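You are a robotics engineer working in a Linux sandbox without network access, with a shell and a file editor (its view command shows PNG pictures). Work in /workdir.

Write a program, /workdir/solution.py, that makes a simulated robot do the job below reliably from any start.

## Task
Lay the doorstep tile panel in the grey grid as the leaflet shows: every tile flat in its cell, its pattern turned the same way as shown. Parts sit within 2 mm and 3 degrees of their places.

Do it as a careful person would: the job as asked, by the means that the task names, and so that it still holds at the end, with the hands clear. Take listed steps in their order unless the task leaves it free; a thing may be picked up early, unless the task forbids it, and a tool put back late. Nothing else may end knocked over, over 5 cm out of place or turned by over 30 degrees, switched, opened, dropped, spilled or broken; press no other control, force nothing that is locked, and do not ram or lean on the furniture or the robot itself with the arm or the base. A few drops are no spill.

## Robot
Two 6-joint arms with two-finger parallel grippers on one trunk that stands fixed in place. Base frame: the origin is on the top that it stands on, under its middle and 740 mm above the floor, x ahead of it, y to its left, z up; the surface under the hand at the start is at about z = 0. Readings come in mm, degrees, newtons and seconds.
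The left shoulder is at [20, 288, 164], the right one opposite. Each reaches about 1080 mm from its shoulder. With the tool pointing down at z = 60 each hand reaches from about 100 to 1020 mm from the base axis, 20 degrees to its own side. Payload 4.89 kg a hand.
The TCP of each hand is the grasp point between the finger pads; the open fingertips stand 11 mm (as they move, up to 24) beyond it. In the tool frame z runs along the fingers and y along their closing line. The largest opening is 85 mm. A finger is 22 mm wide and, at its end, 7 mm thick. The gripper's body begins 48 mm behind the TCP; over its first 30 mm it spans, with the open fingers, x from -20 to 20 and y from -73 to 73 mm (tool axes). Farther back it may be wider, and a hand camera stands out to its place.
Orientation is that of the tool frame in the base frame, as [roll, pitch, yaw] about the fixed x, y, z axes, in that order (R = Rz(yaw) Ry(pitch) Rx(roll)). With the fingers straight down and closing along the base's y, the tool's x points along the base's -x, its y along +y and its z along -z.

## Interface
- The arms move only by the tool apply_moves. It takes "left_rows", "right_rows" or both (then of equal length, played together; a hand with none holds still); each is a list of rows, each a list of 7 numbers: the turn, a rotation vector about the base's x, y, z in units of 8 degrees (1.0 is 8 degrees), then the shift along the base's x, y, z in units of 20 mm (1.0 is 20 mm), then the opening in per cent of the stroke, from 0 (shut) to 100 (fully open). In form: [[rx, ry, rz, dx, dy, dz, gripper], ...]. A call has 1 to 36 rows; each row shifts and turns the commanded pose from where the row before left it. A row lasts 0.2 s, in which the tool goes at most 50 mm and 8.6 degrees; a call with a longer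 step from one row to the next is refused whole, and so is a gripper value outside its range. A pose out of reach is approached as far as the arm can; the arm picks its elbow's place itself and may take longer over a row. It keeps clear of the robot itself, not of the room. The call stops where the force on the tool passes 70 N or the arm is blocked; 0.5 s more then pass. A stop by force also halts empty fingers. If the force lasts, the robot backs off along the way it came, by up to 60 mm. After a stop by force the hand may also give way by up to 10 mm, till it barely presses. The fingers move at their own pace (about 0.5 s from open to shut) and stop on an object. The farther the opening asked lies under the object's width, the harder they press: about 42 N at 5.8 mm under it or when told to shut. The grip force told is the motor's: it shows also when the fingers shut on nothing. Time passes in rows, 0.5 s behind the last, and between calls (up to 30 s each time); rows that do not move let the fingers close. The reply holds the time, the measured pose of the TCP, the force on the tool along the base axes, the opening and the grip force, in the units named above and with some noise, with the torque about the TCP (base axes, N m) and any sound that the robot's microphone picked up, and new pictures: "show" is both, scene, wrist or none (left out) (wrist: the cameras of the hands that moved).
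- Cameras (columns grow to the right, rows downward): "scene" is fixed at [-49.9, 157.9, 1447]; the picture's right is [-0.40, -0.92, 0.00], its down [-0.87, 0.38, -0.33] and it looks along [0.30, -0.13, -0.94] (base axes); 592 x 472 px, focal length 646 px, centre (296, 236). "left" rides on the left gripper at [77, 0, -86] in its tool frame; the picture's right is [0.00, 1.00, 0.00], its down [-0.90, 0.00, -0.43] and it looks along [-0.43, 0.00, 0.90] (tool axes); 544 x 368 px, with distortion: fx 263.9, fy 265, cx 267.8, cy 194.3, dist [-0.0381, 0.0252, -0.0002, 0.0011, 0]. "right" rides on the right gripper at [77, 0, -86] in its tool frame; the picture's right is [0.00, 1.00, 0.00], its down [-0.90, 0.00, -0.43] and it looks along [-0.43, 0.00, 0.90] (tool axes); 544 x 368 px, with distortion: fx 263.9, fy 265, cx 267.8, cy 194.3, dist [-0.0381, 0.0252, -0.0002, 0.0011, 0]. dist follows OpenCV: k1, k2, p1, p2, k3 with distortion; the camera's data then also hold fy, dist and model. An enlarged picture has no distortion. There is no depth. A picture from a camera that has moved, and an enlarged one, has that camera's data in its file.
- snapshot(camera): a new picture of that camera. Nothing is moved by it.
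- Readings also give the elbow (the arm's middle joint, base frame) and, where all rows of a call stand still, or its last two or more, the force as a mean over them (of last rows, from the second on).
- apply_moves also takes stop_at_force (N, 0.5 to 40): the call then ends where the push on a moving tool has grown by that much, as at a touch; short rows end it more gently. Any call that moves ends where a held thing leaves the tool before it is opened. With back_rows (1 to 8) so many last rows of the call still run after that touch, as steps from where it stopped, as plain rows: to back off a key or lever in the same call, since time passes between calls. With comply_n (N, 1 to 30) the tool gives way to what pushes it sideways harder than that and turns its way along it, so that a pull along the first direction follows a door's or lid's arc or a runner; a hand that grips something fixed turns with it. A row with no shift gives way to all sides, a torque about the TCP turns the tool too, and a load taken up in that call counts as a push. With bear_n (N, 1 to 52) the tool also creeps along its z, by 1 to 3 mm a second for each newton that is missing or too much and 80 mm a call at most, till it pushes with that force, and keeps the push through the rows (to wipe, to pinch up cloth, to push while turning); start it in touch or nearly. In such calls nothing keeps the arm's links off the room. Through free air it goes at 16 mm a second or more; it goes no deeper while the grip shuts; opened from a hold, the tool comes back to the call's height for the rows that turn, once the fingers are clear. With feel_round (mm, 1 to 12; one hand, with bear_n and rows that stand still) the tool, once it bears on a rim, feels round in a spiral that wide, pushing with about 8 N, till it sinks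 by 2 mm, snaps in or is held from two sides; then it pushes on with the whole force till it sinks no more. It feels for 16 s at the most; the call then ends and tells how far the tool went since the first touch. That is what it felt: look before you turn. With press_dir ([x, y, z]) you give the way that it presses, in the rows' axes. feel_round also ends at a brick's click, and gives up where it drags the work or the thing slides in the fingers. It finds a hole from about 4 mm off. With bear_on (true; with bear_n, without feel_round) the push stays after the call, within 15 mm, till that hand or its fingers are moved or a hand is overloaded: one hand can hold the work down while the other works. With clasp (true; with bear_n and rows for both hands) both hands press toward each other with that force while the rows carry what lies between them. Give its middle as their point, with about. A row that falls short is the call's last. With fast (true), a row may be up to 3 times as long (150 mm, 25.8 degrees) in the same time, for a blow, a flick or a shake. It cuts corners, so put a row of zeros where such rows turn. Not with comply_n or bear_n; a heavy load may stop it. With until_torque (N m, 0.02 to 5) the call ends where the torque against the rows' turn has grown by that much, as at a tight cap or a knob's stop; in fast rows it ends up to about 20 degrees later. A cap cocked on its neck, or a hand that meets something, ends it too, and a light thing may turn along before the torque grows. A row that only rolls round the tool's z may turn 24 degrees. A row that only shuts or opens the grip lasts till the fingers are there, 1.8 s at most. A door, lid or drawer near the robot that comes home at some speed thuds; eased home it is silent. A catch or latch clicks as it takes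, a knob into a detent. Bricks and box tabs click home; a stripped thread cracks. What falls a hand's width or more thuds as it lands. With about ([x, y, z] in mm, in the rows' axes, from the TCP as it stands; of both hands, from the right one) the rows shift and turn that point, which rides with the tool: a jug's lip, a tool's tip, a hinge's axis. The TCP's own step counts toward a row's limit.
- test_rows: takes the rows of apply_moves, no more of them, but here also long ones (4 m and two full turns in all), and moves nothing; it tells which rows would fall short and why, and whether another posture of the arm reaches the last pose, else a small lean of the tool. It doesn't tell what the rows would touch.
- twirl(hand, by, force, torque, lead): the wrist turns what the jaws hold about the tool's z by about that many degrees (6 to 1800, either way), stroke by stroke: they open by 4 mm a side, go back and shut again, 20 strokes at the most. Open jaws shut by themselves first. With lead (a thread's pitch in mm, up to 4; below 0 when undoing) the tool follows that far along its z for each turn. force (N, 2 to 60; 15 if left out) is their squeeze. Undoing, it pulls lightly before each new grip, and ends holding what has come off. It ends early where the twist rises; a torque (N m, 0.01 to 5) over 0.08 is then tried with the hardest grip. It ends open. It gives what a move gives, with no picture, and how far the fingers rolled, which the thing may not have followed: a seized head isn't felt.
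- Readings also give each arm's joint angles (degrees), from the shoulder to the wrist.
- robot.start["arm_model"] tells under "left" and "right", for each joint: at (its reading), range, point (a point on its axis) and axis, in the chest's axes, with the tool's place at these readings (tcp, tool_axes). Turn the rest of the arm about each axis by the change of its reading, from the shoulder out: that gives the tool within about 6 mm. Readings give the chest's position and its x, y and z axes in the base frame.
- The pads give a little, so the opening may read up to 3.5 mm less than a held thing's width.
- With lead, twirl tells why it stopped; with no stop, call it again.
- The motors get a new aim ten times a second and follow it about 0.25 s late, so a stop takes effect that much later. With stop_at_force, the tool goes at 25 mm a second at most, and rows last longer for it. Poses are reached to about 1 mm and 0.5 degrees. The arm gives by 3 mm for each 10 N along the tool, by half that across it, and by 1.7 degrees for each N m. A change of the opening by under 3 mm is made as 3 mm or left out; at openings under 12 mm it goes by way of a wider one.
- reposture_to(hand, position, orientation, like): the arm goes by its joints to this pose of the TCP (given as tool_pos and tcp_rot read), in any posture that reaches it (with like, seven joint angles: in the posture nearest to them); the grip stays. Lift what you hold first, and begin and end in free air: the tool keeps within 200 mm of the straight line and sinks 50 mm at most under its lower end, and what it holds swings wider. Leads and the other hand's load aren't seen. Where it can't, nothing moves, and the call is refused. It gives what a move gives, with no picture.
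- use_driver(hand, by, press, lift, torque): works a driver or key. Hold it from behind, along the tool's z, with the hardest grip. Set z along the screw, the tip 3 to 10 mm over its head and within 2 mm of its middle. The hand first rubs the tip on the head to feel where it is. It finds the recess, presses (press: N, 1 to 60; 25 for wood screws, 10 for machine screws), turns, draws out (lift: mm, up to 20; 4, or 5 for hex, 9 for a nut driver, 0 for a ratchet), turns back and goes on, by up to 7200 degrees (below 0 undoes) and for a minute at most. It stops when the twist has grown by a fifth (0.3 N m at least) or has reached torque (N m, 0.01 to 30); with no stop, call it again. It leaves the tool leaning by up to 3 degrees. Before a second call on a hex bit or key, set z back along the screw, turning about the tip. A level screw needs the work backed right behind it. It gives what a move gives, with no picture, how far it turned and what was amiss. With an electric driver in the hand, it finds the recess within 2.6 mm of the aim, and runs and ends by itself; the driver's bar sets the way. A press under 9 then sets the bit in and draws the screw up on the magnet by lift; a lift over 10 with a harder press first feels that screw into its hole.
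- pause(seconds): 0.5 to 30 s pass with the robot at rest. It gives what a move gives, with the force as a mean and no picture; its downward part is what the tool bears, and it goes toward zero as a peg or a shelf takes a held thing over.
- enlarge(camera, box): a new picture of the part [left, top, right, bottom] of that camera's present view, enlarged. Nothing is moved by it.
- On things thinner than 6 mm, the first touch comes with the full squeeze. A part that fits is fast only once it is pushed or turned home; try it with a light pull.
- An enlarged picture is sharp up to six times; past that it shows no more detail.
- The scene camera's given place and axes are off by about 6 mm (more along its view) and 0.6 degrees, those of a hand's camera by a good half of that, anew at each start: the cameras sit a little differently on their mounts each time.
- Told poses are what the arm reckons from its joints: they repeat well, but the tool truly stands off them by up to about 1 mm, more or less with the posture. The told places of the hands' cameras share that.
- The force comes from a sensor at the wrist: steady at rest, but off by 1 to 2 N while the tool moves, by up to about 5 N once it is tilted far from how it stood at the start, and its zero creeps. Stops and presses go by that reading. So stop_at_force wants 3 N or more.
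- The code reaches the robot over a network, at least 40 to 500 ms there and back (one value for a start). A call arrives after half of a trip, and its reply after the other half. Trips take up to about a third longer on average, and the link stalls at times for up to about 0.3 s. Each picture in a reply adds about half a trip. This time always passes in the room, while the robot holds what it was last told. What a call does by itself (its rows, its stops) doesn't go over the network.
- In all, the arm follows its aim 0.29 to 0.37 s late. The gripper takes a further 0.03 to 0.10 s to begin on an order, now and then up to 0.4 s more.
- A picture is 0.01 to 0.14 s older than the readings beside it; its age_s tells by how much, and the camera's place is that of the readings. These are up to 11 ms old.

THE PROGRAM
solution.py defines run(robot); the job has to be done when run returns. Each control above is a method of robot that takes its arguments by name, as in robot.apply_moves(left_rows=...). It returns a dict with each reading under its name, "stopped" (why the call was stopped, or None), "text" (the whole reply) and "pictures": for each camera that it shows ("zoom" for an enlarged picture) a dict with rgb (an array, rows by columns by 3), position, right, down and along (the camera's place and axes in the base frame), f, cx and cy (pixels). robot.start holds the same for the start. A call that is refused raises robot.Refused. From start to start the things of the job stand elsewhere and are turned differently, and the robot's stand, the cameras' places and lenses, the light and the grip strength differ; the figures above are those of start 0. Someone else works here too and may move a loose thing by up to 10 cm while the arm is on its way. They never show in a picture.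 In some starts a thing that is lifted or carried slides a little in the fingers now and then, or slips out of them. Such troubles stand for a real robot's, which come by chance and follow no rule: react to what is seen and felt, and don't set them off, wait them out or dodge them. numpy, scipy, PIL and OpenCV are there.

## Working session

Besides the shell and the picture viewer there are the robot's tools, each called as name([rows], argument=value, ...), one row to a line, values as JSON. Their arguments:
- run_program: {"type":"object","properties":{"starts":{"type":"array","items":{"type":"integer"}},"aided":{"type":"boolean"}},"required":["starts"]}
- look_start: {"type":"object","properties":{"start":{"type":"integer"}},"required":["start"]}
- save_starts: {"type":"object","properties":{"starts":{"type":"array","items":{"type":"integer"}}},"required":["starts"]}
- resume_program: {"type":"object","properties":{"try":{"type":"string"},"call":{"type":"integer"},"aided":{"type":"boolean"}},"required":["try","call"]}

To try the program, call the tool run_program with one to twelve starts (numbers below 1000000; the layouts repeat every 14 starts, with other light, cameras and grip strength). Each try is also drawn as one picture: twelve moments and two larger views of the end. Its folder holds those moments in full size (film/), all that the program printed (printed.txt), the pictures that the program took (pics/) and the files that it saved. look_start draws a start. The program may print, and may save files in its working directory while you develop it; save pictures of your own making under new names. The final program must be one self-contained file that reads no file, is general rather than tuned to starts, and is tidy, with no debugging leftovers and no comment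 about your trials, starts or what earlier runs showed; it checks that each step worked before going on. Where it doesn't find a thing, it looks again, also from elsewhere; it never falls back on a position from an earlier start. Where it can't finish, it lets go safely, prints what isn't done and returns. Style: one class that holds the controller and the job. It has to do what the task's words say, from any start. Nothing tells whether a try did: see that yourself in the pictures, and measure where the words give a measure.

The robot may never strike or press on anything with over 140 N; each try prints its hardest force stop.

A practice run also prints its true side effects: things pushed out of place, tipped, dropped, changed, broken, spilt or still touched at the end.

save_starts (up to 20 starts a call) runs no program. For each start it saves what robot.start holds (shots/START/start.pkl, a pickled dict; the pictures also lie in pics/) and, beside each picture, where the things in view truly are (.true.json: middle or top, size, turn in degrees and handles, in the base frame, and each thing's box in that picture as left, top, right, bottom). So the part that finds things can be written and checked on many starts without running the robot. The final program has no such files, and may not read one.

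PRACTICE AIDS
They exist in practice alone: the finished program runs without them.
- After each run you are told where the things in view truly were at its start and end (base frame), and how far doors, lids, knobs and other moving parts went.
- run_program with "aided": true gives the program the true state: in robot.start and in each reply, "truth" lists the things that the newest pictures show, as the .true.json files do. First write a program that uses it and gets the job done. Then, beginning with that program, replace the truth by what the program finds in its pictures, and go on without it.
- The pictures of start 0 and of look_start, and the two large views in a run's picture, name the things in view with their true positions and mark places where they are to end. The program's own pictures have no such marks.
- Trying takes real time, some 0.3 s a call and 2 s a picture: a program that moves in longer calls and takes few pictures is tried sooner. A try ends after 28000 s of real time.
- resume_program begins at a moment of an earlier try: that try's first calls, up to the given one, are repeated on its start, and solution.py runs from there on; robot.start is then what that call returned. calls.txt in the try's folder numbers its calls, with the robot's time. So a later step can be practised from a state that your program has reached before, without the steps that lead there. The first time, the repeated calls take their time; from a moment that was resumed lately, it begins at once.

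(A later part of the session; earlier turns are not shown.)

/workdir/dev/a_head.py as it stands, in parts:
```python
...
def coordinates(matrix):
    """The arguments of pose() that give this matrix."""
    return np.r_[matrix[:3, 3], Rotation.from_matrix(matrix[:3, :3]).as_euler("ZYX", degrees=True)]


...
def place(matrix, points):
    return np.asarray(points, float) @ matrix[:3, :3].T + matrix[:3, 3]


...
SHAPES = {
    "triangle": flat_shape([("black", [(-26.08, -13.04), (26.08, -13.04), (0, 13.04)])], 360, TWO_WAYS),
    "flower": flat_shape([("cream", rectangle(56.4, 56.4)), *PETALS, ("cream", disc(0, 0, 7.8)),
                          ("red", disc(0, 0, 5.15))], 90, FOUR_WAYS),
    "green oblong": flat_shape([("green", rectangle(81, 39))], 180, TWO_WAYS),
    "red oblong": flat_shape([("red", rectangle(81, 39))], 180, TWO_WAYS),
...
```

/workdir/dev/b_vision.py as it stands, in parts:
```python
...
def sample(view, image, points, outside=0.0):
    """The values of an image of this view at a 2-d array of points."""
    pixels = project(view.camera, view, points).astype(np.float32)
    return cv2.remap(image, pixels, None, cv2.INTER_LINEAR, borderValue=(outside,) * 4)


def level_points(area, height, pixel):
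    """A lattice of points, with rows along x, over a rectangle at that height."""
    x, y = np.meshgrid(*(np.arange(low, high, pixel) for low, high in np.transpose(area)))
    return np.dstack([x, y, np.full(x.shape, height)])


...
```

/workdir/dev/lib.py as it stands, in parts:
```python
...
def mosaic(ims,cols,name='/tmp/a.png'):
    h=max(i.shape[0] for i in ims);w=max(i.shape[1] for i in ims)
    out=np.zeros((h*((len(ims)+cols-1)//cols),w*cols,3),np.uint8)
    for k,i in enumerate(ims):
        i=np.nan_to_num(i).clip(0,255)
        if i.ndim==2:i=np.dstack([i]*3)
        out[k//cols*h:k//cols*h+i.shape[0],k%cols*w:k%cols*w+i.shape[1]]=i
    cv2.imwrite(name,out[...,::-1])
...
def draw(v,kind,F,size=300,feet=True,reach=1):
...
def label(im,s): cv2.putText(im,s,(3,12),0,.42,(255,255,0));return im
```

```bash
cd /workdir/runs/009_start19; ls; grep -v "changed by as much" log.txt | grep -E " (lay|= lay|= pick|= insert|= inspect|= measure_held|STOP|GO FAILED|= examine|= stage|= touch_down)" | cut -c1-230 | sed -n 1,120p
```

```text
calls.txt
film
film.png
log.txt
out.pkl
pics
printed.txt
solution.py
  27   42.2     = touch_down 11.29 [236.3  39.3  21.6 179.7   0.1   0. ] w 85.0 [0.0, 0.1, 0.1] (2s)
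  57   97.0     = touch_down 12.31 [ 237.3   38.1   22.8 -179.5   -0.1   -0.2] w 85.0 [-0.9, 0.7, 0.6] (2s)
  67  118.7  lay 0
  70  125.5    = examine True [ 320.9  235.3   87.4 -176.2    0.1   -0.1] w 40.0 [-0.9, 0.0, -0.1] (1s)
  72  130.1    = touch_down 1.36 [ 323.5  236.    23.7 -176.8    0.     0. ] w 40.0 [-0.7, 0.3, 1.5] (2s)
  75  135.6   = pick True [ 324.2  235.9   61.2 -176.8    0.     0. ] w 26.0 [-0.9, 0.9, -0.5] (12s)
  78  138.6    = measure_held True [288.5   7.7  60.3 135.9  -0.3   0.2] w 26.0 [-0.8, 1.2, -0.1] (1s)
  83  149.3   = insert False [287.4   8.2  43.4 135.9   1.7  -0.2] w 26.0 [-0.4, 0.7, 1.0] (13s)
  86  153.2   = inspect {pose=[287.03   8.26  16.92 135.25   5.73   5.58] support=1.00 shown=1.00 aside=2.59 above=6.23} [286.7   9.7 108.8 135.9   1.7  -0.2] w 34.1 [-0.4, 0.9, -0.4] (1s)
  86  153.2  = lay True (29s)
  86  153.2  lay 1
  89  156.8    = examine True [453.6 301.5  86.8 179.9   0.    0. ] w 40.0 [-0.9, 0.3, 0.0] (1s)
  91  161.6    = touch_down 1.41 [457.4 300.   23.8 174.1   0.   -0.1] w 40.0 [-0.3, 0.5, 0.7] (2s)
  96  171.2   = pick True [457.7 299.4  61.  174.1   0.    0. ] w 26.0 [-0.9, 0.2, -0.3] (12s)
  99  176.1    = measure_held True [351.8   8.8  60.9  45.7   0.1  -0. ] w 26.0 [-1.3, 1.0, -0.7] (1s)
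 102  184.7   = insert True [352.8   9.7  39.3  44.3   0.2  -0.3] w 26.0 [-0.8, -0.2, 2.9] (12s)
 105  188.7   = inspect {pose=[ 351.24    8.03   19.38 -135.38    2.63    7.93] support=0.98 shown=1.00 aside=0.86 above=2.86} [352.6   9.6 103.6  44.3   0.2  -0.3] w 34.1 [-1.0, 0.8, -0.8] (1s)
 105  188.7  = lay True (28s)
 105  188.7  lay 2
 108  191.8    = examine True [ 243.4 -230.7   86.7   23.9   15.    -0. ] w 40.0 [-1.6, 0.4, -0.2] (1s)
 110  196.5    = touch_down 0.44 [ 232.  -235.5   24.9   26.7   14.8   -0.1] w 40.0 [-1.5, 0.7, 0.4] (2s)
 113  201.9   = pick True [ 232.3 -235.3   55.7   26.8   15.3    0. ] w 26.0 [-1.1, 0.7, -0.9] (10s)
 116  206.9    = touch_down 1.95 [ 229.1 -200.5   27.8   26.7   14.9   -0.1] w 26.0 [-1.3, 0.5, 0.1] (3s)
 118  210.9   = stage True [ 238.8 -195.5   91.4   26.7   14.9   -0.1] w 34.1 [-1.4, 0.7, -0.9] (8s)
 121  212.9    = examine True [ 230.5 -200.    87.6   26.8   -0.1    0.4] w 40.0 [-0.7, 0.5, -0.1] (1s)
 123  217.6    = touch_down 0.31 [ 230.2 -200.7   22.7   26.8    0.    -0.1] w 40.0 [-0.4, 0.4, 0.5] (2s)
 126  223.1   = pick True [ 229.8 -200.8   59.9   27.3    0.    -0.1] w 26.4 [-0.9, 0.5, -1.1] (10s)
 129  226.5    = measure_held True [351.7  69.8  61.5 -44.1   0.4   0.1] w 26.4 [-1.1, -0.2, -0.7] (1s)
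 139  249.3   = insert True [351.8  70.9  39.1 -43.5   1.    0. ] w 26.0 [-1.1, 0.0, 0.8] (27s)
 142  253.2   = inspect {pose=[350.69  70.47  19.71 -43.74   0.11   0.36] support=0.98 shown=1.00 aside=0.61 above=0.43} [352.3  70.9 103.6 -43.5   1.    0. ] w 34.1 [-0.6, 0.6, -0.5] (1s)
 142  253.2  = lay True (59s)
 142  253.2  lay 3
 142  253.2  = lay False (0s)
 142  253.2  lay 4
 145  256.6    = examine True [ 326.  -204.3   80.1    0.     0.1   -0.2] w 71.3 [-1.0, 0.6, 0.0] (1s)
 147  261.4    = touch_down 1.04 [ 327.4 -203.8   16.5   -2.5   -0.2    0. ] w 71.3 [-1.0, -0.1, 0.7] (2s)
 150  266.6   = pick True [ 327.5 -203.6   56.6   -2.5    0.2   -0.2] w 56.4 [-0.9, 0.5, -0.9] (11s)
 153  269.9    = measure_held True [320.9  39.2  56.2 -44.5   0.2  -0.2] w 56.4 [-0.5, 0.2, -1.2] (1s)
 156  276.7   = insert True [320.6  40.2  38.5 -44.5   0.6   0.3] w 56.4 [-1.3, 0.8, 0.7] (12s)
 159  280.6   = inspect {pose=[319.62  39.21  19.   135.73  -0.12  -0.08] support=1.00 shown=1.00 aside=0.66 above=0.34} [320.7  40.2 103.1 -44.5   0.6   0.3] w 64.8 [-1.2, 0.2, -0.2] (1s)
 159  280.6  = lay True (27s)
 159  280.6  lay 5
 162  283.4    = examine True [477.9  51.4  86.  -30.9  -0.1   0.1] w 52.7 [-1.2, 0.3, 0.0] (1s)
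 164  288.3    = touch_down 1.42 [478.8  51.7  21.7 -30.1   0.1  -0.1] w 52.7 [-0.9, -0.2, 0.3] (2s)
 167  294.0   = pick True [479.8  52.   59.2 -30.4   0.1   0.4] w 38.8 [-0.8, 0.8, -1.2] (10s)
 170  296.6    = measure_held True [321.5 -24.3  60.1   0.6   0.    0.5] w 38.8 [-0.6, 0.6, -0.6] (1s)
 172  299.5   = insert False [321.2 -23.1  54.9   0.1  -1.    0.2] w 38.8 [-0.9, 0.8, -0.8] (6s)
 175  303.4   = inspect {pose=[ 330.26  -25.13   18.33 -178.08  -20.66   -5.14] support=0.50 shown=1.00 aside=12.36 above=16.79} [320.1 -23.3 120.4   0.1  -1.    0.2] w 47.7 [-0.8, 0.7, -0.9] (1s)
 175  303.4  = lay True (20s)
 175  303.4  lay 6
 178  306.5    = examine True [465.1 -55.8  84.8  40.9   0.3  -0.1] w 53.6 [-1.6, 0.3, -0.6] (1s)
 180  311.3    = touch_down 1.10 [464.1 -57.3  21.3  40.1   0.3   0.2] w 53.6 [-1.9, 0.6, 0.1] (2s)
 183  316.7   = pick True [464.4 -57.1  59.4  39.6  -0.1   0. ] w 39.1 [-0.8, 0.2, -1.4] (10s)
 186  319.7    = measure_held True [319.  102.2  59.7   0.6  -0.3   0. ] w 39.1 [-1.0, 0.3, -1.5] (1s)
 192  333.0   = insert True [318.8 103.2  41.4  -0.   -0.8  -0. ] w 39.1 [-0.7, 0.3, 0.5] (18s)
 195  337.0   = inspect {pose=[320.46 101.67  19.36   0.87   0.98   1.19] support=0.99 shown=1.00 aside=1.16 above=1.11} [317.7 102.8 106.6  -0.   -0.8  -0. ] w 47.7 [-1.0, 0.6, -0.9] (1s)
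 195  337.0  = lay True (32s)
 195  337.0  lay 7
 200  345.2    = examine True [353.4 495.9  85.3  82.4   0.1  -0. ] w 53.3 [-0.4, 0.3, -0.7] (1s)
 202  349.6    = touch_down 0.34 [351.  499.2  20.6  81.9  -0.3   0.2] w 53.3 [-1.5, 0.3, 0.0] (1s)
 205  355.1   = pick True [350.6 499.1  58.5  81.9   0.1  -0. ] w 39.1 [-0.9, 0.3, -1.8] (9s)
 208  359.9    = measure_held True [256.1  39.9  58.6  89.2   0.2  -0.2] w 39.1 [-0.9, 0.9, -1.0] (1s)
 211  366.3   = insert True [257.4  40.3  40.3  89.7   0.2   0.2] w 39.1 [-0.9, -0.2, -0.2] (13s)
 214  370.3   = inspect {pose=[257.12  40.02  18.56  89.57   1.06  -0.01] support=0.96 shown=1.00 aside=0.47 above=1.05} [257.1  40.3 105.5  89.7  -0.2   0.3] w 47.7 [-0.5, 0.1, -1.4] (1s)
 214  370.3  = lay True (29s)
 214  370.3  lay 8
 217  374.7    = examine True [123.6  86.6  85.  -10.3  15.1   0.1] w 53.6 [1.0, -0.7, 0.0] (1s)
 219  379.2    = touch_down 0.18 [107.2  90.8  22.5 -13.1  15.2   0.2] w 53.6 [1.0, -0.6, 1.0] (2s)
 224  388.8   = pick True [105.7  91.1  54.  -13.2  15.   -0.3] w 39.1 [0.7, 0.1, -1.1] (13s)
 227  393.7    = touch_down 1.42 [128.  100.   26.1 -13.2  15.   -0.3] w 39.1 [1.1, -0.4, 0.1] (3s)
 229  397.7   = stage True [139.1  97.8  89.6 -13.2  14.9  -0.3] w 47.7 [0.0, -0.4, -0.1] (8s)
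 232  399.8    = examine True [130.3  99.6  84.9 -12.6   0.    0.2] w 53.6 [-0.4, -0.7, -0.2] (1s)
 234  404.6    = touch_down 0.18 [129.8  99.6  20.3 -13.6   0.5  -0. ] w 53.6 [-0.5, 0.0, 0.1] (2s)
 237  410.0   = pick True [129.6  99.5  59.  -13.1  -0.2  -0.3] w 38.8 [-0.7, -0.1, -1.6] (10s)
 240  413.5    = measure_held True [383.4  39.3  58.3 -90.4  -0.2  -0.1] w 38.8 [-0.5, -0.3, -1.4] (1s)
 244  422.5   = insert True [384.2  39.1  40.3 -90.2  -0.3  -0.1] w 38.8 [1.0, 0.2, 0.1] (14s)
 247  426.4   = inspect {pose=[383.36  39.64  18.49 -90.45   0.36  -0.07] support=1.00 shown=1.00 aside=0.97 above=0.50} [384.4  39.2 105.6 -90.2  -0.4   0. ] w 47.7 [-0.5, -0.7, -1.2] (1s)
 247  426.4  = lay True (48s)
 247  426.4  lay 9
 250  430.7    = examine True [ 330.9 -357.6   87.3 -174.4    0.1   -0.1] w 39.7 [-0.5, -0.2, -0.1] (3s)
 250  430.7   = pick False [ 330.9 -357.6   87.3 -174.4    0.1   -0.1] w 39.7 [-0.5, -0.2, -0.1] (5s)
 256  449.2    = examine True [ 333.2 -355.8   87.7    3.9   -0.1   -0.3] w 39.7 [-0.8, -0.1, -0.8] (4s)
 258  456.7    = touch_down 0.55 [ 333.4 -356.4   23.     4.8    0.1    0.1] w 39.7 [-0.9, 0.7, 0.2] (2s)
 261  462.1   = pick True [ 332.2 -356.4   60.5    4.8    0.     0.1] w 25.1 [-0.3, -0.4, -1.7] (15s)
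 264  468.0    = measure_held True [ 321.4  -59.4   60.  -179.5   -0.4   -0.3] w 25.1 [-0.6, -0.3, -0.9] (1s)
 266  470.7   = insert False [322.6 -59.   55.1 179.9   0.7   0.9] w 24.8 [-0.5, -0.6, -0.7] (11s)
 269  474.7   = inspect {pose=[ 321.05  -58.09   25.67 -179.22    5.48   13.68] support=0.31 shown=1.00 aside=1.75 above=17.32} [322.4 -58.2 121.  180.    0.6   0.4] w 33.5 [-0.2, -0.1, -0.3] (1s)
 269  474.7  = lay True (43s)
 269  474.7  lay 10
 274  485.7    = examine True [305.5 359.1  87.8 -11.   14.8   0.3] w 39.7 [0.5, 0.4, 0.1] (3s)
 276  492.2    = touch_down -0.11 [287.6 361.4  24.4 -11.8  15.    0.1] w 39.7 [-0.1, -0.6, 0.7] (2s)
 280  499.5   = pick True [286.7 361.9  55.2 -12.3  15.    0.2] w 25.1 [0.6, -0.1, -2.0] (14s)
 283  504.9    = touch_down 1.15 [328.9 380.1  27.1 -12.3  15.    0.2] w 25.1 [0.3, -0.1, -0.2] (4s)
 285  508.8   = stage True [340.4 377.7  90.8 -12.3  15.    0.2] w 33.5 [0.4, -0.2, -0.5] (8s)
 288  510.7    = examine True [330.6 379.4  87.3 -11.9   0.1   0.3] w 39.7 [-0.3, 0.1, -0.2] (3s)
 290  518.1    = touch_down 0.28 [330.4 380.5  22.8 -12.3  -0.2  -0.2] w 39.7 [-0.9, -0.2, 0.0] (2s)
 293  523.5   = pick True [330.3 380.7  59.9 -12.3   0.3   0.1] w 25.1 [-0.7, -0.1, -2.6] (14s)
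 296  526.8    = measure_held True [319.8 137.5  59.5  -0.5  -0.1   0.1] w 25.1 [-0.3, 0.6, -2.2] (1s)
 300  535.4   = insert True [320.  137.2  42.   -0.3   0.3   0.5] w 25.1 [-0.3, -0.1, -0.2] (12s)
 303  539.3   = inspect {pose=[319.76 137.59  18.96  -0.45   0.4   -0.29] support=0.98 shown=1.00 aside=0.70 above=1.39} [320.  137.5 107.   -0.3   0.3   0.5] w 33.5 [-0.5, -0.3, -1.5] (1s)
 303  539.3  = lay True (57s)
 303  539.3  lay 11
 306  542.6    = examine True [386.4 295.8  84.7  -6.2  -0.2   0.1] w 53.6 [-0.6, -0.5, -0.4] (1s)
 308  547.3    = touch_down 0.10 [389.  293.5  20.2  -7.6   0.1   0.1] w 53.6 [-0.1, -0.6, -0.3] (2s)
 311  552.8   = pick True [389.5 293.6  58.6  -8.1   0.1   0.1] w 39.1 [0.0, -0.1, -1.9] (11s)
 313  552.8    STOP stopped in row 10 (left hand): the held thing left the tool; the commanded pose is now the measured one
 313  555.4   = insert False [257.5 103.8  59.8  -0.6  -0.2  -0.1] w 28.5 [-0.4, -0.1, -0.6] (3s)
 316  559.4   = inspect {pose=[250.23 103.06  27.73  89.54   4.88   3.48] support=0.45 shown=1.00 aside=6.98 above=12.35} [257.2 104.2 124.5  -0.6  -0.1  -0.2] w 47.7 [-0.9, -0.1, -1.5] (1s)
 316  559.4  = lay True (17s)
 316  559.4  lay 12
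 319  562.5    = examine True [392.3 220.6  85.2 -20.8  -0.1   0.1] w 53.6 [-0.7, -0.5, -0.5] (1s)
 321  567.1    = touch_down 0.29 [396.3 218.   20.5 -19.3   0.4  -0.2] w 53.6 [-0.6, -0.3, -0.1] (2s)
 324  572.6   = pick True [395.  218.3  58.7 -18.8   0.    0.1] w 38.8 [-0.4, -0.5, -2.3] (11s)
 327  576.0    = measure_held True [255.5 -21.2  61.    0.4  -0.7   0.5] w 39.1 [1.4, 9.3, 4.9] (1s)
 329  579.2   = insert False [254.9 -26.2  46.9  -2.4   2.7   0.5] w 40.9 [-0.3, -0.2, -0.8] (9s)
 332  583.2   = inspect {pose=[254.81 -26.95  26.43 177.02  27.91   6.92] support=0.96 shown=1.00 aside=7.15 above=19.34} [257.6 -25.7 112.6  -2.4   2.7   0.5] w 47.7 [-0.3, -0.3, -0.7] (1s)
 332  583.2  = lay True (24s)
 332  583.2  lay 13
 335  586.5    = examine True [ 406.1 -166.    85.    37.6    0.1   -0.1] w 53.6 [-0.7, 0.2, -0.8] (1s)
 337  589.9    = touch_down 11.58 [ 404.6 -165.8   31.7   33.7    0.2   -0.1] w 53.6 [-0.6, -0.6, 0.6] (1s)
```

```bash
cd /workdir/runs/009_start19; awk '$1>=167 && $1<=175' log.txt | cut -c1-260; echo; awk '$1>=262 && $1<=269' log.txt | cut -c1-260; echo;  awk '$1>=75 && $1<=86' log.txt | cut -c1-260; sed -n 170,174p calls.txt | cut -c1-600
```

```text
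 167  294.0   = pick True [479.8  52.   59.2 -30.4   0.1   0.4] w 38.8 [-0.8, 0.8, -1.2] (10s)
 167  294.0   insert right [-63.   0.   7.  90.   0.   0.]
 169  296.6    measure_held right
 170  296.6     look v31
 170  296.6     fit green oblong #38 sup 0.99 shown 0.62 [ 320.55  -25.32   41.78 -178.82   -0.85   -0.25] d [ 0.44  1.    0.06  0.41 -0.87 -0.13]
 170  296.6    = measure_held True [321.5 -24.3  60.1   0.6   0.    0.5] w 38.8 [-0.6, 0.6, -0.6] (1s)
 172  298.2    STOP stopped in row 3 (right hand): the force on the tool changed by as much as was asked; the commanded pose now lies on the row's line, as far along as the tool got
 172  299.5   = insert False [321.2 -23.1  54.9   0.1  -1.    0.2] w 38.8 [-0.9, 0.8, -0.8] (6s)
 172  299.5   let_go right
 174  303.4   = let_go None [320.1 -23.3 120.4   0.1  -1.    0.2] w 47.7 [-0.8, 0.7, -0.9] (3s)
 174  303.4   inspect right green oblong [-63.   0.   7.  90.   0.   0.]
 175  303.4    look v32
 175  303.4    fit green oblong #39 sup 0.50 shown 1.00 [ 330.26  -25.13   18.33 -178.08  -20.66   -5.14] d [ -9.39   1.16  -0.88   1.24 -20.67  -5.06]
 175  303.4   = inspect {pose=[ 330.26  -25.13   18.33 -178.08  -20.66   -5.14] support=0.50 shown=1.00 aside=12.36 above=16.79} [320.1 -23.3 120.4   0.1  -1.    0.2] w 47.7 [-0.8, 0.7, -0.9] (1s)
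 175  303.4  = lay True (20s)
 175  303.4  lay 6
 175  303.4   pick {kind=green oblong pose=[464.   -56.    12.    41.14   0.     0.  ] score=0.97} {hand=right grip=0 lean=0 tool=[464.   -56.    20.14  41.14   0.     0.  ] effort=642.14}

 263  468.0    measure_held right
 264  468.0     look v45
 264  468.0     fit sawtooth #52 sup 0.92 shown 0.62 [ 319.98  -59.83   40.96 -178.93   -0.81   -0.91] d [ 0.74  0.64  0.7   0.43 -0.33 -0.46]
 264  468.0    = measure_held True [ 321.4  -59.4   60.  -179.5   -0.4   -0.3] w 25.1 [-0.6, -0.3, -0.9] (1s)
 266  469.4    STOP stopped in row 3 (right hand): the force on the tool changed by as much as was asked; the commanded pose now lies on the row's line, as far along as the tool got
 266  470.7   = insert False [322.6 -59.   55.1 179.9   0.7   0.9] w 24.8 [-0.5, -0.6, -0.7] (11s)
 266  470.7   let_go right
 268  474.7   = let_go None [322.4 -58.2 121.  180.    0.6   0.4] w 33.5 [-0.2, -0.1, -0.3] (3s)
 268  474.7   inspect right sawtooth [-98.   0.   7.  90.   0.   0.]
 269  474.7    look v46
 269  474.7    fit sawtooth #53 sup 0.31 shown 1.00 [ 321.05  -58.09   25.67 -179.22    5.48   13.68] d [ 0.19 -1.    6.51  0.14  5.46 13.76]
 269  474.7   = inspect {pose=[ 321.05  -58.09   25.67 -179.22    5.48   13.68] support=0.31 shown=1.00 aside=1.75 above=17.32} [322.4 -58.2 121.  180.    0.6   0.4] w 33.5 [-0.2, -0.1, -0.3] (1s)
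 269  474.7  = lay True (43s)
 269  474.7  lay 10

  75  135.6   = pick True [ 324.2  235.9   61.2 -176.8    0.     0. ] w 26.0 [-0.9, 0.9, -0.5] (12s)
  75  135.6   insert right [-31.28  31.28   7.    45.     0.     0.  ]
  77  138.6    measure_held right
  78  138.6     look v18
  78  138.6     fit triangle #10 sup 0.86 shown 0.67 [289.76   6.84  40.91 135.68  -2.07   0.44] d [-1.09 -0.53  0.16 -0.2  -1.82  0.23]
  78  138.6    = measure_held True [288.5   7.7  60.3 135.9  -0.3   0.2] w 26.0 [-0.8, 1.2, -0.1] (1s)
  80  142.3    settle right [287.35   8.5   46.07 135.85   1.73  -0.3 ] 
  82  146.5    = settle None [287.3   8.2  46.1 135.9   1.7  -0.2] w 26.0 [-0.4, 0.4, -0.3] (4s)
  83  146.5    STOP stopped in row 10 (right hand): the force on the tool changed by as much as was asked; the commanded pose now lies on the row's line, as far along as the tool got
  83  149.3   = insert False [287.4   8.2  43.4 135.9   1.7  -0.2] w 26.0 [-0.4, 0.7, 1.0] (13s)
  83  149.3   let_go right
  85  153.2   = let_go None [286.7   9.7 108.8 135.9   1.7  -0.2] w 34.1 [-0.4, 0.9, -0.4] (3s)
  85  153.2   inspect right triangle [-31.28  31.28   7.    45.     0.     0.  ]
  86  153.2    look v19
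  86  153.2    fit triangle #11 sup 1.00 shown 1.00 [287.03   8.26  16.92 135.25   5.73   5.58] d [ 2.25  0.84 -2.33 -0.39  5.78  5.65]
  86  153.2   = inspect {pose=[287.03   8.26  16.92 135.25   5.73   5.58] support=1.00 shown=1.00 aside=2.59 above=6.23} [286.7   9.7 108.8 135.9   1.7  -0.2] w 34.1 [-0.4, 0.9, -0.4] (1s)
  86  153.2  = lay True (29s)
  86  153.2  lay 1
  86  153.2   pick {kind=triangle pose=[454. 302.  12.   0.   0.   0.] score=0.95} {hand=right grip=180 lean=0 tool=[454.   302.    22.33 180.     0.     0.  ] effort=1212.75}
170 296.9 s enlarge
171 298.2 s apply_moves
172 299.5 s apply_moves
173 301.1 s apply_moves
174 303.4 s apply_moves
```

```bash
cd /workdir/runs/009_start19; awk '$1>=324 && $1<=400' log.txt | grep -v "changed by as much" | grep -v " fit " | cut -c1-200 | head -70
```

```text
 324  572.6   = pick True [395.  218.3  58.7 -18.8   0.    0.1] w 38.8 [-0.4, -0.5, -2.3] (11s)
 324  572.6   insert left [-63.  63.   7.  90.   0.   0.]
 326  576.0    measure_held left
 327  576.0     look v54
 327  576.0    = measure_held True [255.5 -21.2  61.    0.4  -0.7   0.5] w 39.1 [1.4, 9.3, 4.9] (1s)
 329  579.2   = insert False [254.9 -26.2  46.9  -2.4   2.7   0.5] w 40.9 [-0.3, -0.2, -0.8] (9s)
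 329  579.2   let_go left
 331  583.2   = let_go None [257.6 -25.7 112.6  -2.4   2.7   0.5] w 47.7 [-0.3, -0.3, -0.7] (3s)
 331  583.2   inspect left fan [-63.  63.   7.  90.   0.   0.]
 332  583.2    look v55
 332  583.2   = inspect {pose=[254.81 -26.95  26.43 177.02  27.91   6.92] support=0.96 shown=1.00 aside=7.15 above=19.34} [257.6 -25.7 112.6  -2.4   2.7   0.5] w 47.7 [-0.3, -0.3, -0.7] (1s)
 332  583.2  = lay True (24s)
 332  583.2  lay 13
 332  583.2   pick {kind=fan pose=[ 406.   -166.     12.   -142.33    0.      0.  ] score=0.89} {hand=left grip=180 lean=0 tool=[ 406.   -166.     20.14   37.67    0.      0.  ] effort=638.39}
 334  586.5    examine left {kind=fan pose=[ 406.   -166.     12.   -142.33    0.      0.  ] score=0.89}
 335  586.5     look v56
 335  586.5    = examine True [ 406.1 -166.    85.    37.6    0.1   -0.1] w 53.6 [-0.7, 0.2, -0.8] (1s)
 336  588.3    touch_down left [ 404.62 -165.39   19.81   33.83    0.09   -0.03]
 337  589.9    = touch_down 11.58 [ 404.6 -165.8   31.7   33.7    0.2   -0.1] w 53.6 [-0.6, -0.6, 0.6] (1s)
 338  591.6   = pick False [ 404.4 -165.5   62.    33.7    0.2   -0.1] w 53.6 [-0.5, -0.6, -1.8] (7s)
 338  591.6   pick {kind=fan pose=[ 404.62 -165.4    11.67 -146.17   -0.09    0.03] score=1.00} {hand=left grip=180 lean=0 tool=[ 404.62 -165.39   19.81   33.83    0.09   -0.03] effort=275.84}
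 340  593.5    examine left {kind=fan pose=[ 404.62 -165.4    11.67 -146.17   -0.09    0.03] score=1.00}
 341  593.5     look v57
 342  593.5     look v58
 342  593.5    = examine False [ 405.  -165.3   85.    33.7   -0.1    0.2] w 53.6 [-0.5, -0.5, -1.0] (2s)
 342  593.5   = pick False [ 405.  -165.3   85.    33.7   -0.1    0.2] w 53.6 [-0.5, -0.5, -1.0] (3s)
 342  593.5   pick {kind=fan pose=[ 408.  -218.    12.  -150.7    0.     0. ] score=0.92} {hand=left grip=180 lean=0 tool=[ 408.   -218.     20.14   29.3     0.      0.  ] effort=404.78}
 344  596.7    examine left {kind=fan pose=[ 408.  -218.    12.  -150.7    0.     0. ] score=0.92}
 345  596.7     look v59
 345  596.7    = examine True [ 407.5 -217.9   84.6   29.4    0.     0.1] w 53.6 [-0.5, 0.2, -0.5] (1s)
 346  598.5    touch_down left [ 409.7  -217.69   19.78   29.09    0.07   -0.03]
 347  601.6    = touch_down -0.42 [ 409.9 -218.    19.8   29.     0.1   -0.3] w 53.6 [-0.5, 0.3, 0.3] (2s)
 348  603.1    settle left [ 409.7  -217.69   30.09   29.09    0.07   -0.03] 
 349  605.2    = settle None [ 410.2 -217.9   30.3   29.3    0.1   -0. ] w 53.6 [-0.4, -0.2, -0.9] (1s)
 351  609.2   = pick True [ 409.9 -217.8   57.9   29.3    0.1   -0. ] w 38.8 [-0.8, -0.8, -1.9] (11s)
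 351  609.2   insert left [-63. -63.   7. 180.   0.   0.]
 353  612.3    measure_held left
 354  612.3     look v60
 354  612.3    = measure_held True [382.3 -24.1  59.2  90.   -0.1  -0.1] w 38.8 [-0.1, -0.9, -1.2] (1s)
 356  616.0    settle left [382.48 -25.5   44.41  90.07  -1.57  -0.17] 
 357  618.1    = settle None [382.7 -25.7  44.9  89.9  -1.7  -0.2] w 38.8 [-0.3, -0.6, -1.1] (2s)
 358  623.0   = insert True [382.6 -24.7  37.   89.9  -1.6  -0.1] w 38.8 [-0.7, 0.7, 2.4] (16s)
 358  623.0   let_go left
 360  627.0   = let_go None [382.7 -26.6 100.7  89.9  -1.6  -0.1] w 47.1 [-0.2, -0.6, -1.2] (4s)
 360  627.0   inspect left fan [-63. -63.   7. 180.   0.   0.]
 361  627.0    look v61
 361  627.0   = inspect {pose=[382.34 -23.72  18.18 -90.45  -1.48   0.17] support=0.96 shown=1.00 aside=0.36 above=0.69} [382.7 -26.6 100.7  89.9  -1.6  -0.1] w 47.1 [-0.2, -0.6, -1.2] (1s)
 361  627.0  = lay True (42s)
 361  627.0  lay 14
 361  627.0   pick {kind=fan pose=[ 70.   188.    12.    83.72   0.     0.  ] score=0.80} {hand=left grip=270 lean=15 tool=[ 68.14 188.21  22.3   -6.28  15.    -0.  ] effort=3121.73}
 363  631.5    examine left {kind=fan pose=[ 70.   188.    12.    83.72   0.     0.  ] score=0.80}
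 364  631.5     look v62
 364  631.5    = examine True [ 84.4 186.9  85.2  -6.1  14.7  -0. ] w 53.3 [1.6, -0.6, -0.5] (1s)
 365  633.3    touch_down left [ 68.48 187.35  22.27 -10.24  15.04   0.02]
 366  636.0    = touch_down 0.35 [ 68.7 186.7  22.6 -10.3  15.1   0. ] w 53.3 [0.5, -0.6, 0.7] (2s)
 367  637.5    settle left [ 68.48 187.35  26.42 -10.24  15.04   0.02] 
 368  639.6    = settle None [ 68.8 187.   26.6 -10.3  15.1   0. ] w 53.3 [0.9, -1.1, -0.5] (1s)
 370  643.6   = pick True [ 68.1 187.2  54.8 -10.3  15.1   0. ] w 39.1 [1.2, -0.5, -1.5] (12s)
 370  643.6   stage left
 372  645.7    touch_down left [128.47 159.98  26.25 -10.31  15.06  -0.02]
 373  648.9    = touch_down 1.68 [128.1 160.3  26.4 -10.   15.   -0.4] w 39.1 [0.6, -0.7, 0.2] (3s)
 373  648.9    let_go left
 375  652.9    = let_go None [139.2 158.5  89.8  -9.9  15.   -0.4] w 47.1 [0.8, -1.3, -1.2] (3s)
 375  652.9   = stage True [139.2 158.5  89.8  -9.9  15.   -0.4] w 47.1 [0.8, -1.3, -1.2] (8s)
 375  652.9   pick {kind=fan pose=[130.   160.    12.    79.75   0.     0.  ] score=1.00} {hand=left grip=270 lean=0 tool=[130.   160.    20.14 -10.25   0.     0.  ] effort=483.00}
 377  654.9    examine left {kind=fan pose=[130.   160.    12.    79.75   0.     0.  ] score=1.00}
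 378  654.9     look v63
 378  654.9    = examine True [130.2 160.2  85.5 -10.2  -0.2   0.2] w 53.3 [-0.3, -0.1, -0.9] (1s)
 379  656.6    touch_down left [129.64 159.85  20.07 -10.19   0.05   0.03]
 380  659.4    = touch_down 0.04 [129.6 159.7  20.3 -10.2  -0.3  -0.2] w 53.3 [-0.1, -0.2, -0.2] (2s)
```

```bash
cd /workdir/dev; cat > /tmp/x.py <<'E'
exec(open('/workdir/dev/lib.py').read())
V,F,S=pickle.load(open('/workdir/runs/009_start19/out.pkl','rb'))
mosaic([label(V[i].image.copy(),str(i)) for i in (19,31,32,45,18,21)],3)
for i in (19,21,31): print(i,[(x['name'],x['centre'],x['yaw']) for x in V[i].truth['things'] ] if isinstance(V[i].truth,dict) else [(x['name'],x['centre'],x['yaw']) for x in V[i].truth])
E
python3 /tmp/x.py
```

```text
19 [('flower tile', [328.0, -203.0, 6.0], -3.0), ('black triangle tile', [297.0, 15.0, 15.0], 179.0), ('black triangle tile', [457.0, 288.0, 6.0], 40.0), ('black triangle tile', [238.0, -245.0, 6.0], 71.0), ('black triangle tile', [315.0, -109.0, 6.0], -146.0), ('red oblong tile', [350.0, 499.0, 6.0], 82.0), ('green oblong tile', [464.0, -56.0, 6.0], 39.0), ('red oblong tile', [108.0, 91.0, 6.0], -13.0), ('green oblong tile', [479.0, 54.0, 6.0], -31.0), ('blue fan tile', [71.0, 187.0, 6.0], 80.0), ('blue fan tile', [390.0, 294.0, 6.0], 83.0), ('blue fan tile', [405.0, -165.0, 6.0], -146.0), ('blue fan tile', [395.0, 218.0, 6.0], 161.0), ('sawtooth border tile', [333.0, -355.0, 6.0], 94.0), ('sawtooth border tile', [288.0, 362.0, 6.0], 78.0), ('leaflet', [643.0, 23.0, 133.0], -89.0)]
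21 [('flower tile', [328.0, -203.0, 6.0], -3.0), ('black triangle tile', [297.0, 15.0, 15.0], 179.0), ('black triangle tile', [342.0, 17.0, 34.0], -89.0), ('black triangle tile', [238.0, -245.0, 6.0], 71.0), ('black triangle tile', [315.0, -109.0, 6.0], -146.0), ('red oblong tile', [350.0, 499.0, 6.0], 82.0), ('green oblong tile', [464.0, -56.0, 6.0], 39.0), ('red oblong tile', [108.0, 91.0, 6.0], -13.0), ('green oblong tile', [479.0, 54.0, 6.0], -31.0), ('blue fan tile', [71.0, 187.0, 6.0], 80.0), ('blue fan tile', [390.0, 294.0, 6.0], 83.0), ('blue fan tile', [405.0, -165.0, 6.0], -146.0), ('blue fan tile', [395.0, 218.0, 6.0], 161.0), ('sawtooth border tile', [333.0, -355.0, 6.0], 94.0), ('sawtooth border tile', [288.0, 362.0, 6.0], 78.0), ('leaflet', [643.0, 23.0, 133.0], -89.0)]
31 [('flower tile', [320.0, 40.0, 12.0], -45.0), ('black triangle tile', [300.0, -3.0, 17.0], -179.0), ('black triangle tile', [343.0, 18.0, 12.0], -90.0), ('black triangle tile', [343.0, 63.0, 12.0], 1.0), ('black triangle tile', [315.0, -109.0, 6.0], -146.0), ('red oblong tile', [350.0, 499.0, 6.0], 82.0), ('green oblong tile', [464.0, -56.0, 6.0], 39.0), ('red oblong tile', [108.0, 91.0, 6.0], -13.0), ('green oblong tile', [320.0, -24.0, 35.0], 1.0), ('blue fan tile', [71.0, 187.0, 6.0], 80.0), ('blue fan tile', [390.0, 294.0, 6.0], 83.0), ('blue fan tile', [405.0, -165.0, 6.0], -146.0), ('blue fan tile', [395.0, 218.0, 6.0], 161.0), ('sawtooth border tile', [333.0, -355.0, 6.0], 94.0), ('sawtooth border tile', [288.0, 362.0, 6.0], 78.0), ('leaflet', [643.0, 23.0, 133.0], -89.0)]
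```

View /tmp/a.png

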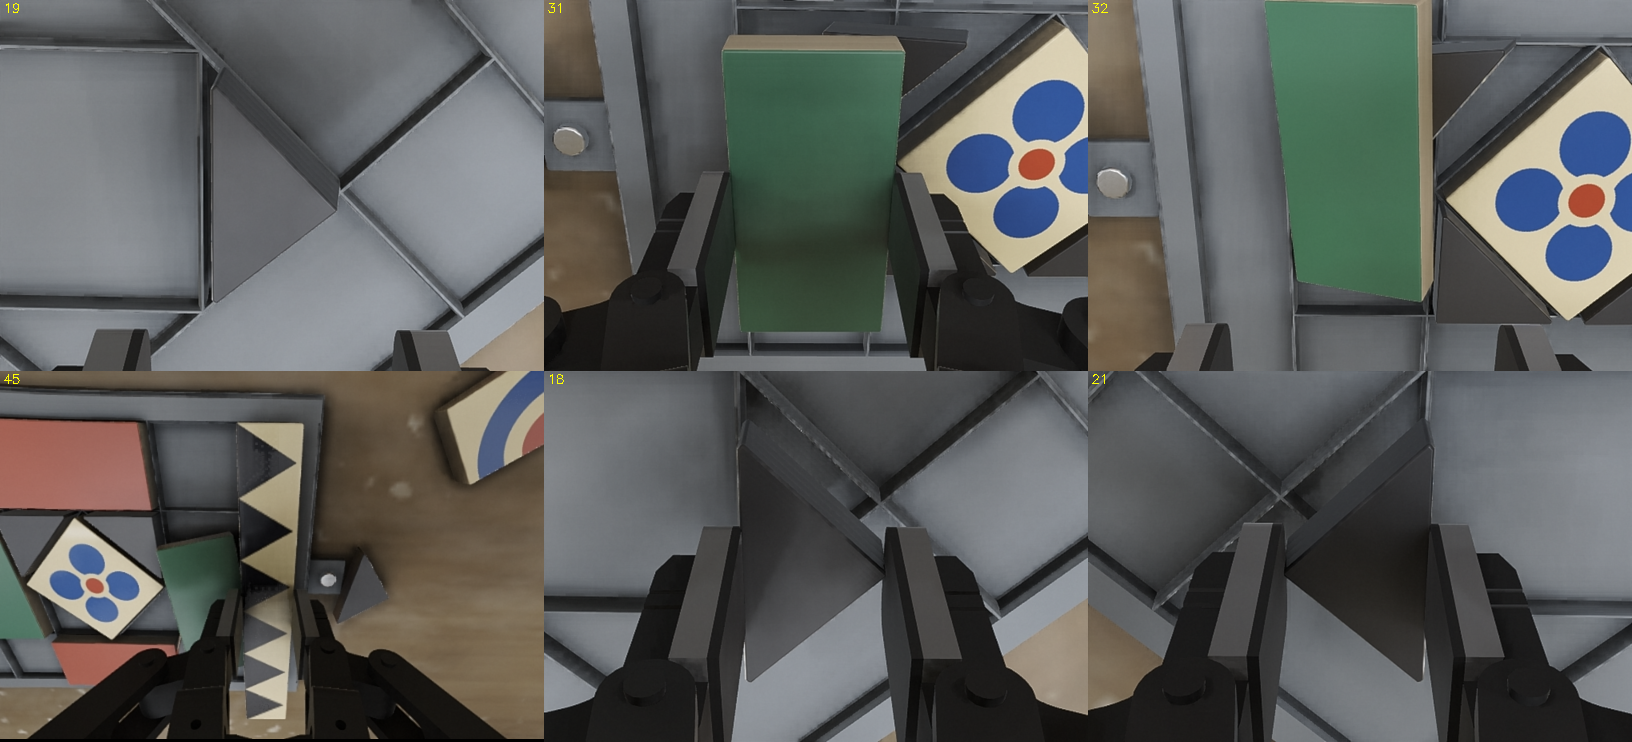

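```bash
cd /workdir/dev; cat > /tmp/x.py <<'E'
exec(open('/workdir/dev/lib.py').read())
V,F,S=pickle.load(open('/workdir/runs/009_start19/out.pkl','rb'))
for t in S['loose']: print(t.kind,coordinates(t.pose),round(float(t.score),2))
for h in S['grid']: print(h,coordinates(S['grid'][h]),coordinates(S['mount_error'][h]))
ims=[]
for i,(vs,kind,st,P,sup,cams) in enumerate(F):
    if kind=='triangle' and sup>0.68 and len(ims)<10:
        v=V[vs[0]];v.image=v.image.astype(np.float32)
        ims.append(label(draw(v,kind,P,320),f'#{i} v{vs[0]} {sup:.2f}'))
mosaic(ims,5)
E
python3 /tmp/x.py
```

```text
triangle [ 314. -122.   12.  176.    0.    0.] 0.91
triangle [  90. -634.   12.  176.    0.    0.] 0.77
triangle [-80. 270.  12.  88.   0.   0.] 0.77
triangle [ 664. -338.   12.  -56.    0.    0.] 0.77
triangle [ 410. -632.   12. -176.    0.    0.] 0.77
triangle [ 332. -632.   12. -176.    0.    0.] 0.77
triangle [ 266. -632.   12. -176.    0.    0.] 0.77
triangle [ -80. -268.   12.   88.    0.    0.] 0.77
triangle [-80. 184.  12.  88.   0.   0.] 0.77
triangle [-80. 146.  12.  88.   0.   0.] 0.76
triangle [-80. 112.  12.  88.   0.   0.] 0.76
triangle [210.  -8.  12. -80.   0.   0.] 0.76
triangle [ -80. -212.   12.   88.    0.    0.] 0.76
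triangle [-82. -56.  12.  88.   0.   0.] 0.75
triangle [ -78. -520.   12.   88.    0.    0.] 0.75
triangle [ -80. -116.   12.   88.    0.    0.] 0.75
triangle [ 168. -632.   12. -176.    0.    0.] 0.74
triangle [ 220. -632.   12. -176.    0.    0.] 0.73
triangle [ 530. -630.   12.  176.    0.    0.] 0.71
left [319.68  39.45  11.27  89.55   0.02  -0.02] [-1.42  0.31 -3.83  0.86 -0.19 -0.22]
right [320.15  38.93  12.3   90.65  -0.08  -0.01] [-2.13  2.71 -2.43 -0.88  0.67  0.23]
```

View /tmp/a.png

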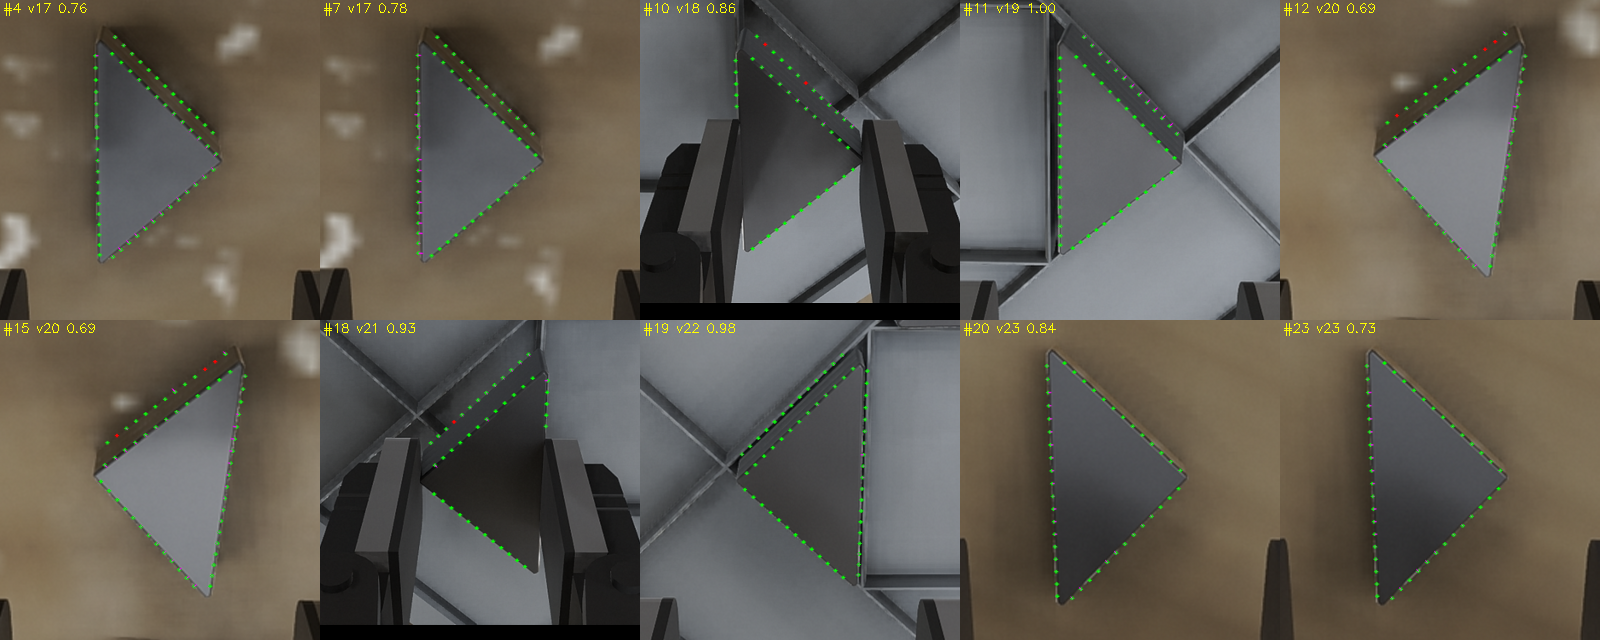

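```bash
cd /workdir/dev; cat > /tmp/x.py <<'E'
exec(open('/workdir/dev/lib.py').read())
V,F,S=pickle.load(open('/workdir/runs/009_start19/out.pkl','rb'))
ims=[]
def crop(i,corner,r=7,n=300):
    vs,kind,st,P,sup,cams=F[i];v=V[vs[0]];v.image=v.image.astype(np.float32)
    c=SHAPES[kind].corners[corner]
    pts=level_points([c[:2]-r,c[:2]+r],0,2*r/n)
    im=sample(v,v.image,place(P,pts));im=(255*(im/im.max())**.7).astype(np.uint8)
    q=((SHAPES[kind].corners[:,:2]-c[:2]+r)*n/2/r)
    for a,b in zip(q,np.roll(q,1,0)):
        for t in np.arange(0,1,.03):
            cv2.circle(im,tuple((a+t*(b-a)).astype(int).tolist()),1,(0,255,0),-1)
    return label(im,f'#{i} {kind} {corner}')
for i,c in [(7,0),(7,1),(7,2),(11,0),(11,1),(11,2),(18,0),(18,1),(38,0),(38,1),(38,2),(38,3)]: ims.append(crop(i,c))
mosaic(ims,6)
for i,(vs,kind,st,P,sup,cams) in enumerate(F):
    if kind!='triangle' and kind!='grid': print(i,kind,'z0 %.1f'%st[2,3],'%.2f'%sup,coordinates(np.linalg.inv(st)@P))
E
python3 /tmp/x.py
```

```text
34 flower z0 12.0 0.97 [-0.55 -0.48  0.71 -2.65  0.01  0.01]
35 flower z0 40.9 0.99 [ 0.39 -1.2  -0.03  0.27 -0.25 -0.15]
36 flower z0 19.3 1.00 [ 0.58  0.16 -0.3   0.09 -0.08 -0.01]
37 green oblong z0 12.0 0.96 [ 0.31 -0.04  0.88  0.4  -0.08 -0.02]
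38 green oblong z0 41.7 0.99 [ 0.44  1.    0.06  0.41 -0.87 -0.13]
39 green oblong z0 19.2 0.50 [ -9.39   1.16  -0.88   1.24 -20.67  -5.06]
40 green oblong z0 12.0 0.96 [-0.   -0.02  0.9   1.55  0.06  0.02]
41 green oblong z0 41.3 0.95 [ 1.16 -1.02 -0.41  0.28  0.81  0.03]
42 green oblong z0 19.4 0.99 [ 1.01 -0.25 -0.03  0.22  1.    1.11]
43 red oblong z0 12.0 1.00 [ 0.19  0.43 -0.27  1.47 -0.03  0.02]
44 red oblong z0 40.3 1.00 [-0.54  0.4  -0.27 -0.1  -0.05 -0.02]
45 red oblong z0 18.3 0.96 [ 0.08 -0.44  0.31  0.02  1.03  0.02]
46 red oblong z0 12.0 0.98 [ 0.35 -0.69 -0.51 -1.49  0.02  0.01]
47 red oblong z0 12.0 0.99 [ 0.39  0.63  0.15 -1.72 -0.18 -0.01]
48 red oblong z0 39.5 1.00 [-0.24  0.77  0.39 -0.31 -0.03  0.12]
49 red oblong z0 18.3 1.00 [-0.69  0.68  0.19  0.    0.39 -0.09]
50 sawtooth z0 12.0 0.94 [ 0.6   0.55  0.37 -0.4  -0.08  0.01]
51 sawtooth z0 12.4 0.94 [-0.85  0.01  0.64  0.69  0.02 -0.04]
52 sawtooth z0 40.3 0.92 [ 0.74  0.64  0.7   0.43 -0.33 -0.46]
53 sawtooth z0 19.2 0.31 [ 0.19 -1.    6.51  0.14  5.46 13.76]
54 sawtooth z0 12.0 0.91 [-0.71  0.56  0.36  0.46  0.02  0.01]
55 sawtooth z0 12.0 0.95 [-0.27 -0.15  0.74  0.09  0.08  0.01]
56 sawtooth z0 39.7 0.97 [ 0.02 -0.1   0.31 -0.14 -0.13 -0.45]
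57 sawtooth z0 18.2 0.98 [-0.69  0.14  0.73 -0.    0.42 -0.26]
58 fan z0 12.0 0.93 [-0.55  0.45 -0.2   0.18 -0.03  0.06]
59 fan z0 18.2 0.45 [ 0.05  6.94  9.51 -0.01  4.86  3.5 ]
60 fan z0 12.0 0.91 [-1.18  1.2  -0.2  -3.3  -0.07  0.02]
61 fan z0 42.8 1.00 [-0.56 -0.77  0.08  1.65  2.38  0.94]
62 fan z0 18.3 0.96 [ 1.34  3.92  8.15 -2.55 27.89  6.89]
63 fan z0 12.0 0.91 [-0.38  0.66 -0.33 -0.9  -0.09  0.03]
64 fan z0 12.0 0.93 [ 0.22 -1.12 -0.36  0.67 -0.07  0.03]
65 fan z0 40.4 1.00 [-1.26  0.06  0.2  -0.3  -1.63 -0.16]
66 fan z0 18.3 0.96 [-0.32  0.16 -0.14 -0.   -1.46  0.15]
67 fan z0 12.0 0.99 [-0.48  0.55 -0.04 -2.35 -0.02  0.04]
68 fan z0 12.0 0.93 [ 0.47 -0.1  -0.07  4.02 -0.03  0.05]
69 fan z0 39.7 0.99 [-0.45 -0.72  0.   -1.11  0.7   0.07]
70 fan z0 18.3 1.00 [-0.15  0.34  0.16 -0.05 -0.66  0.91]
```

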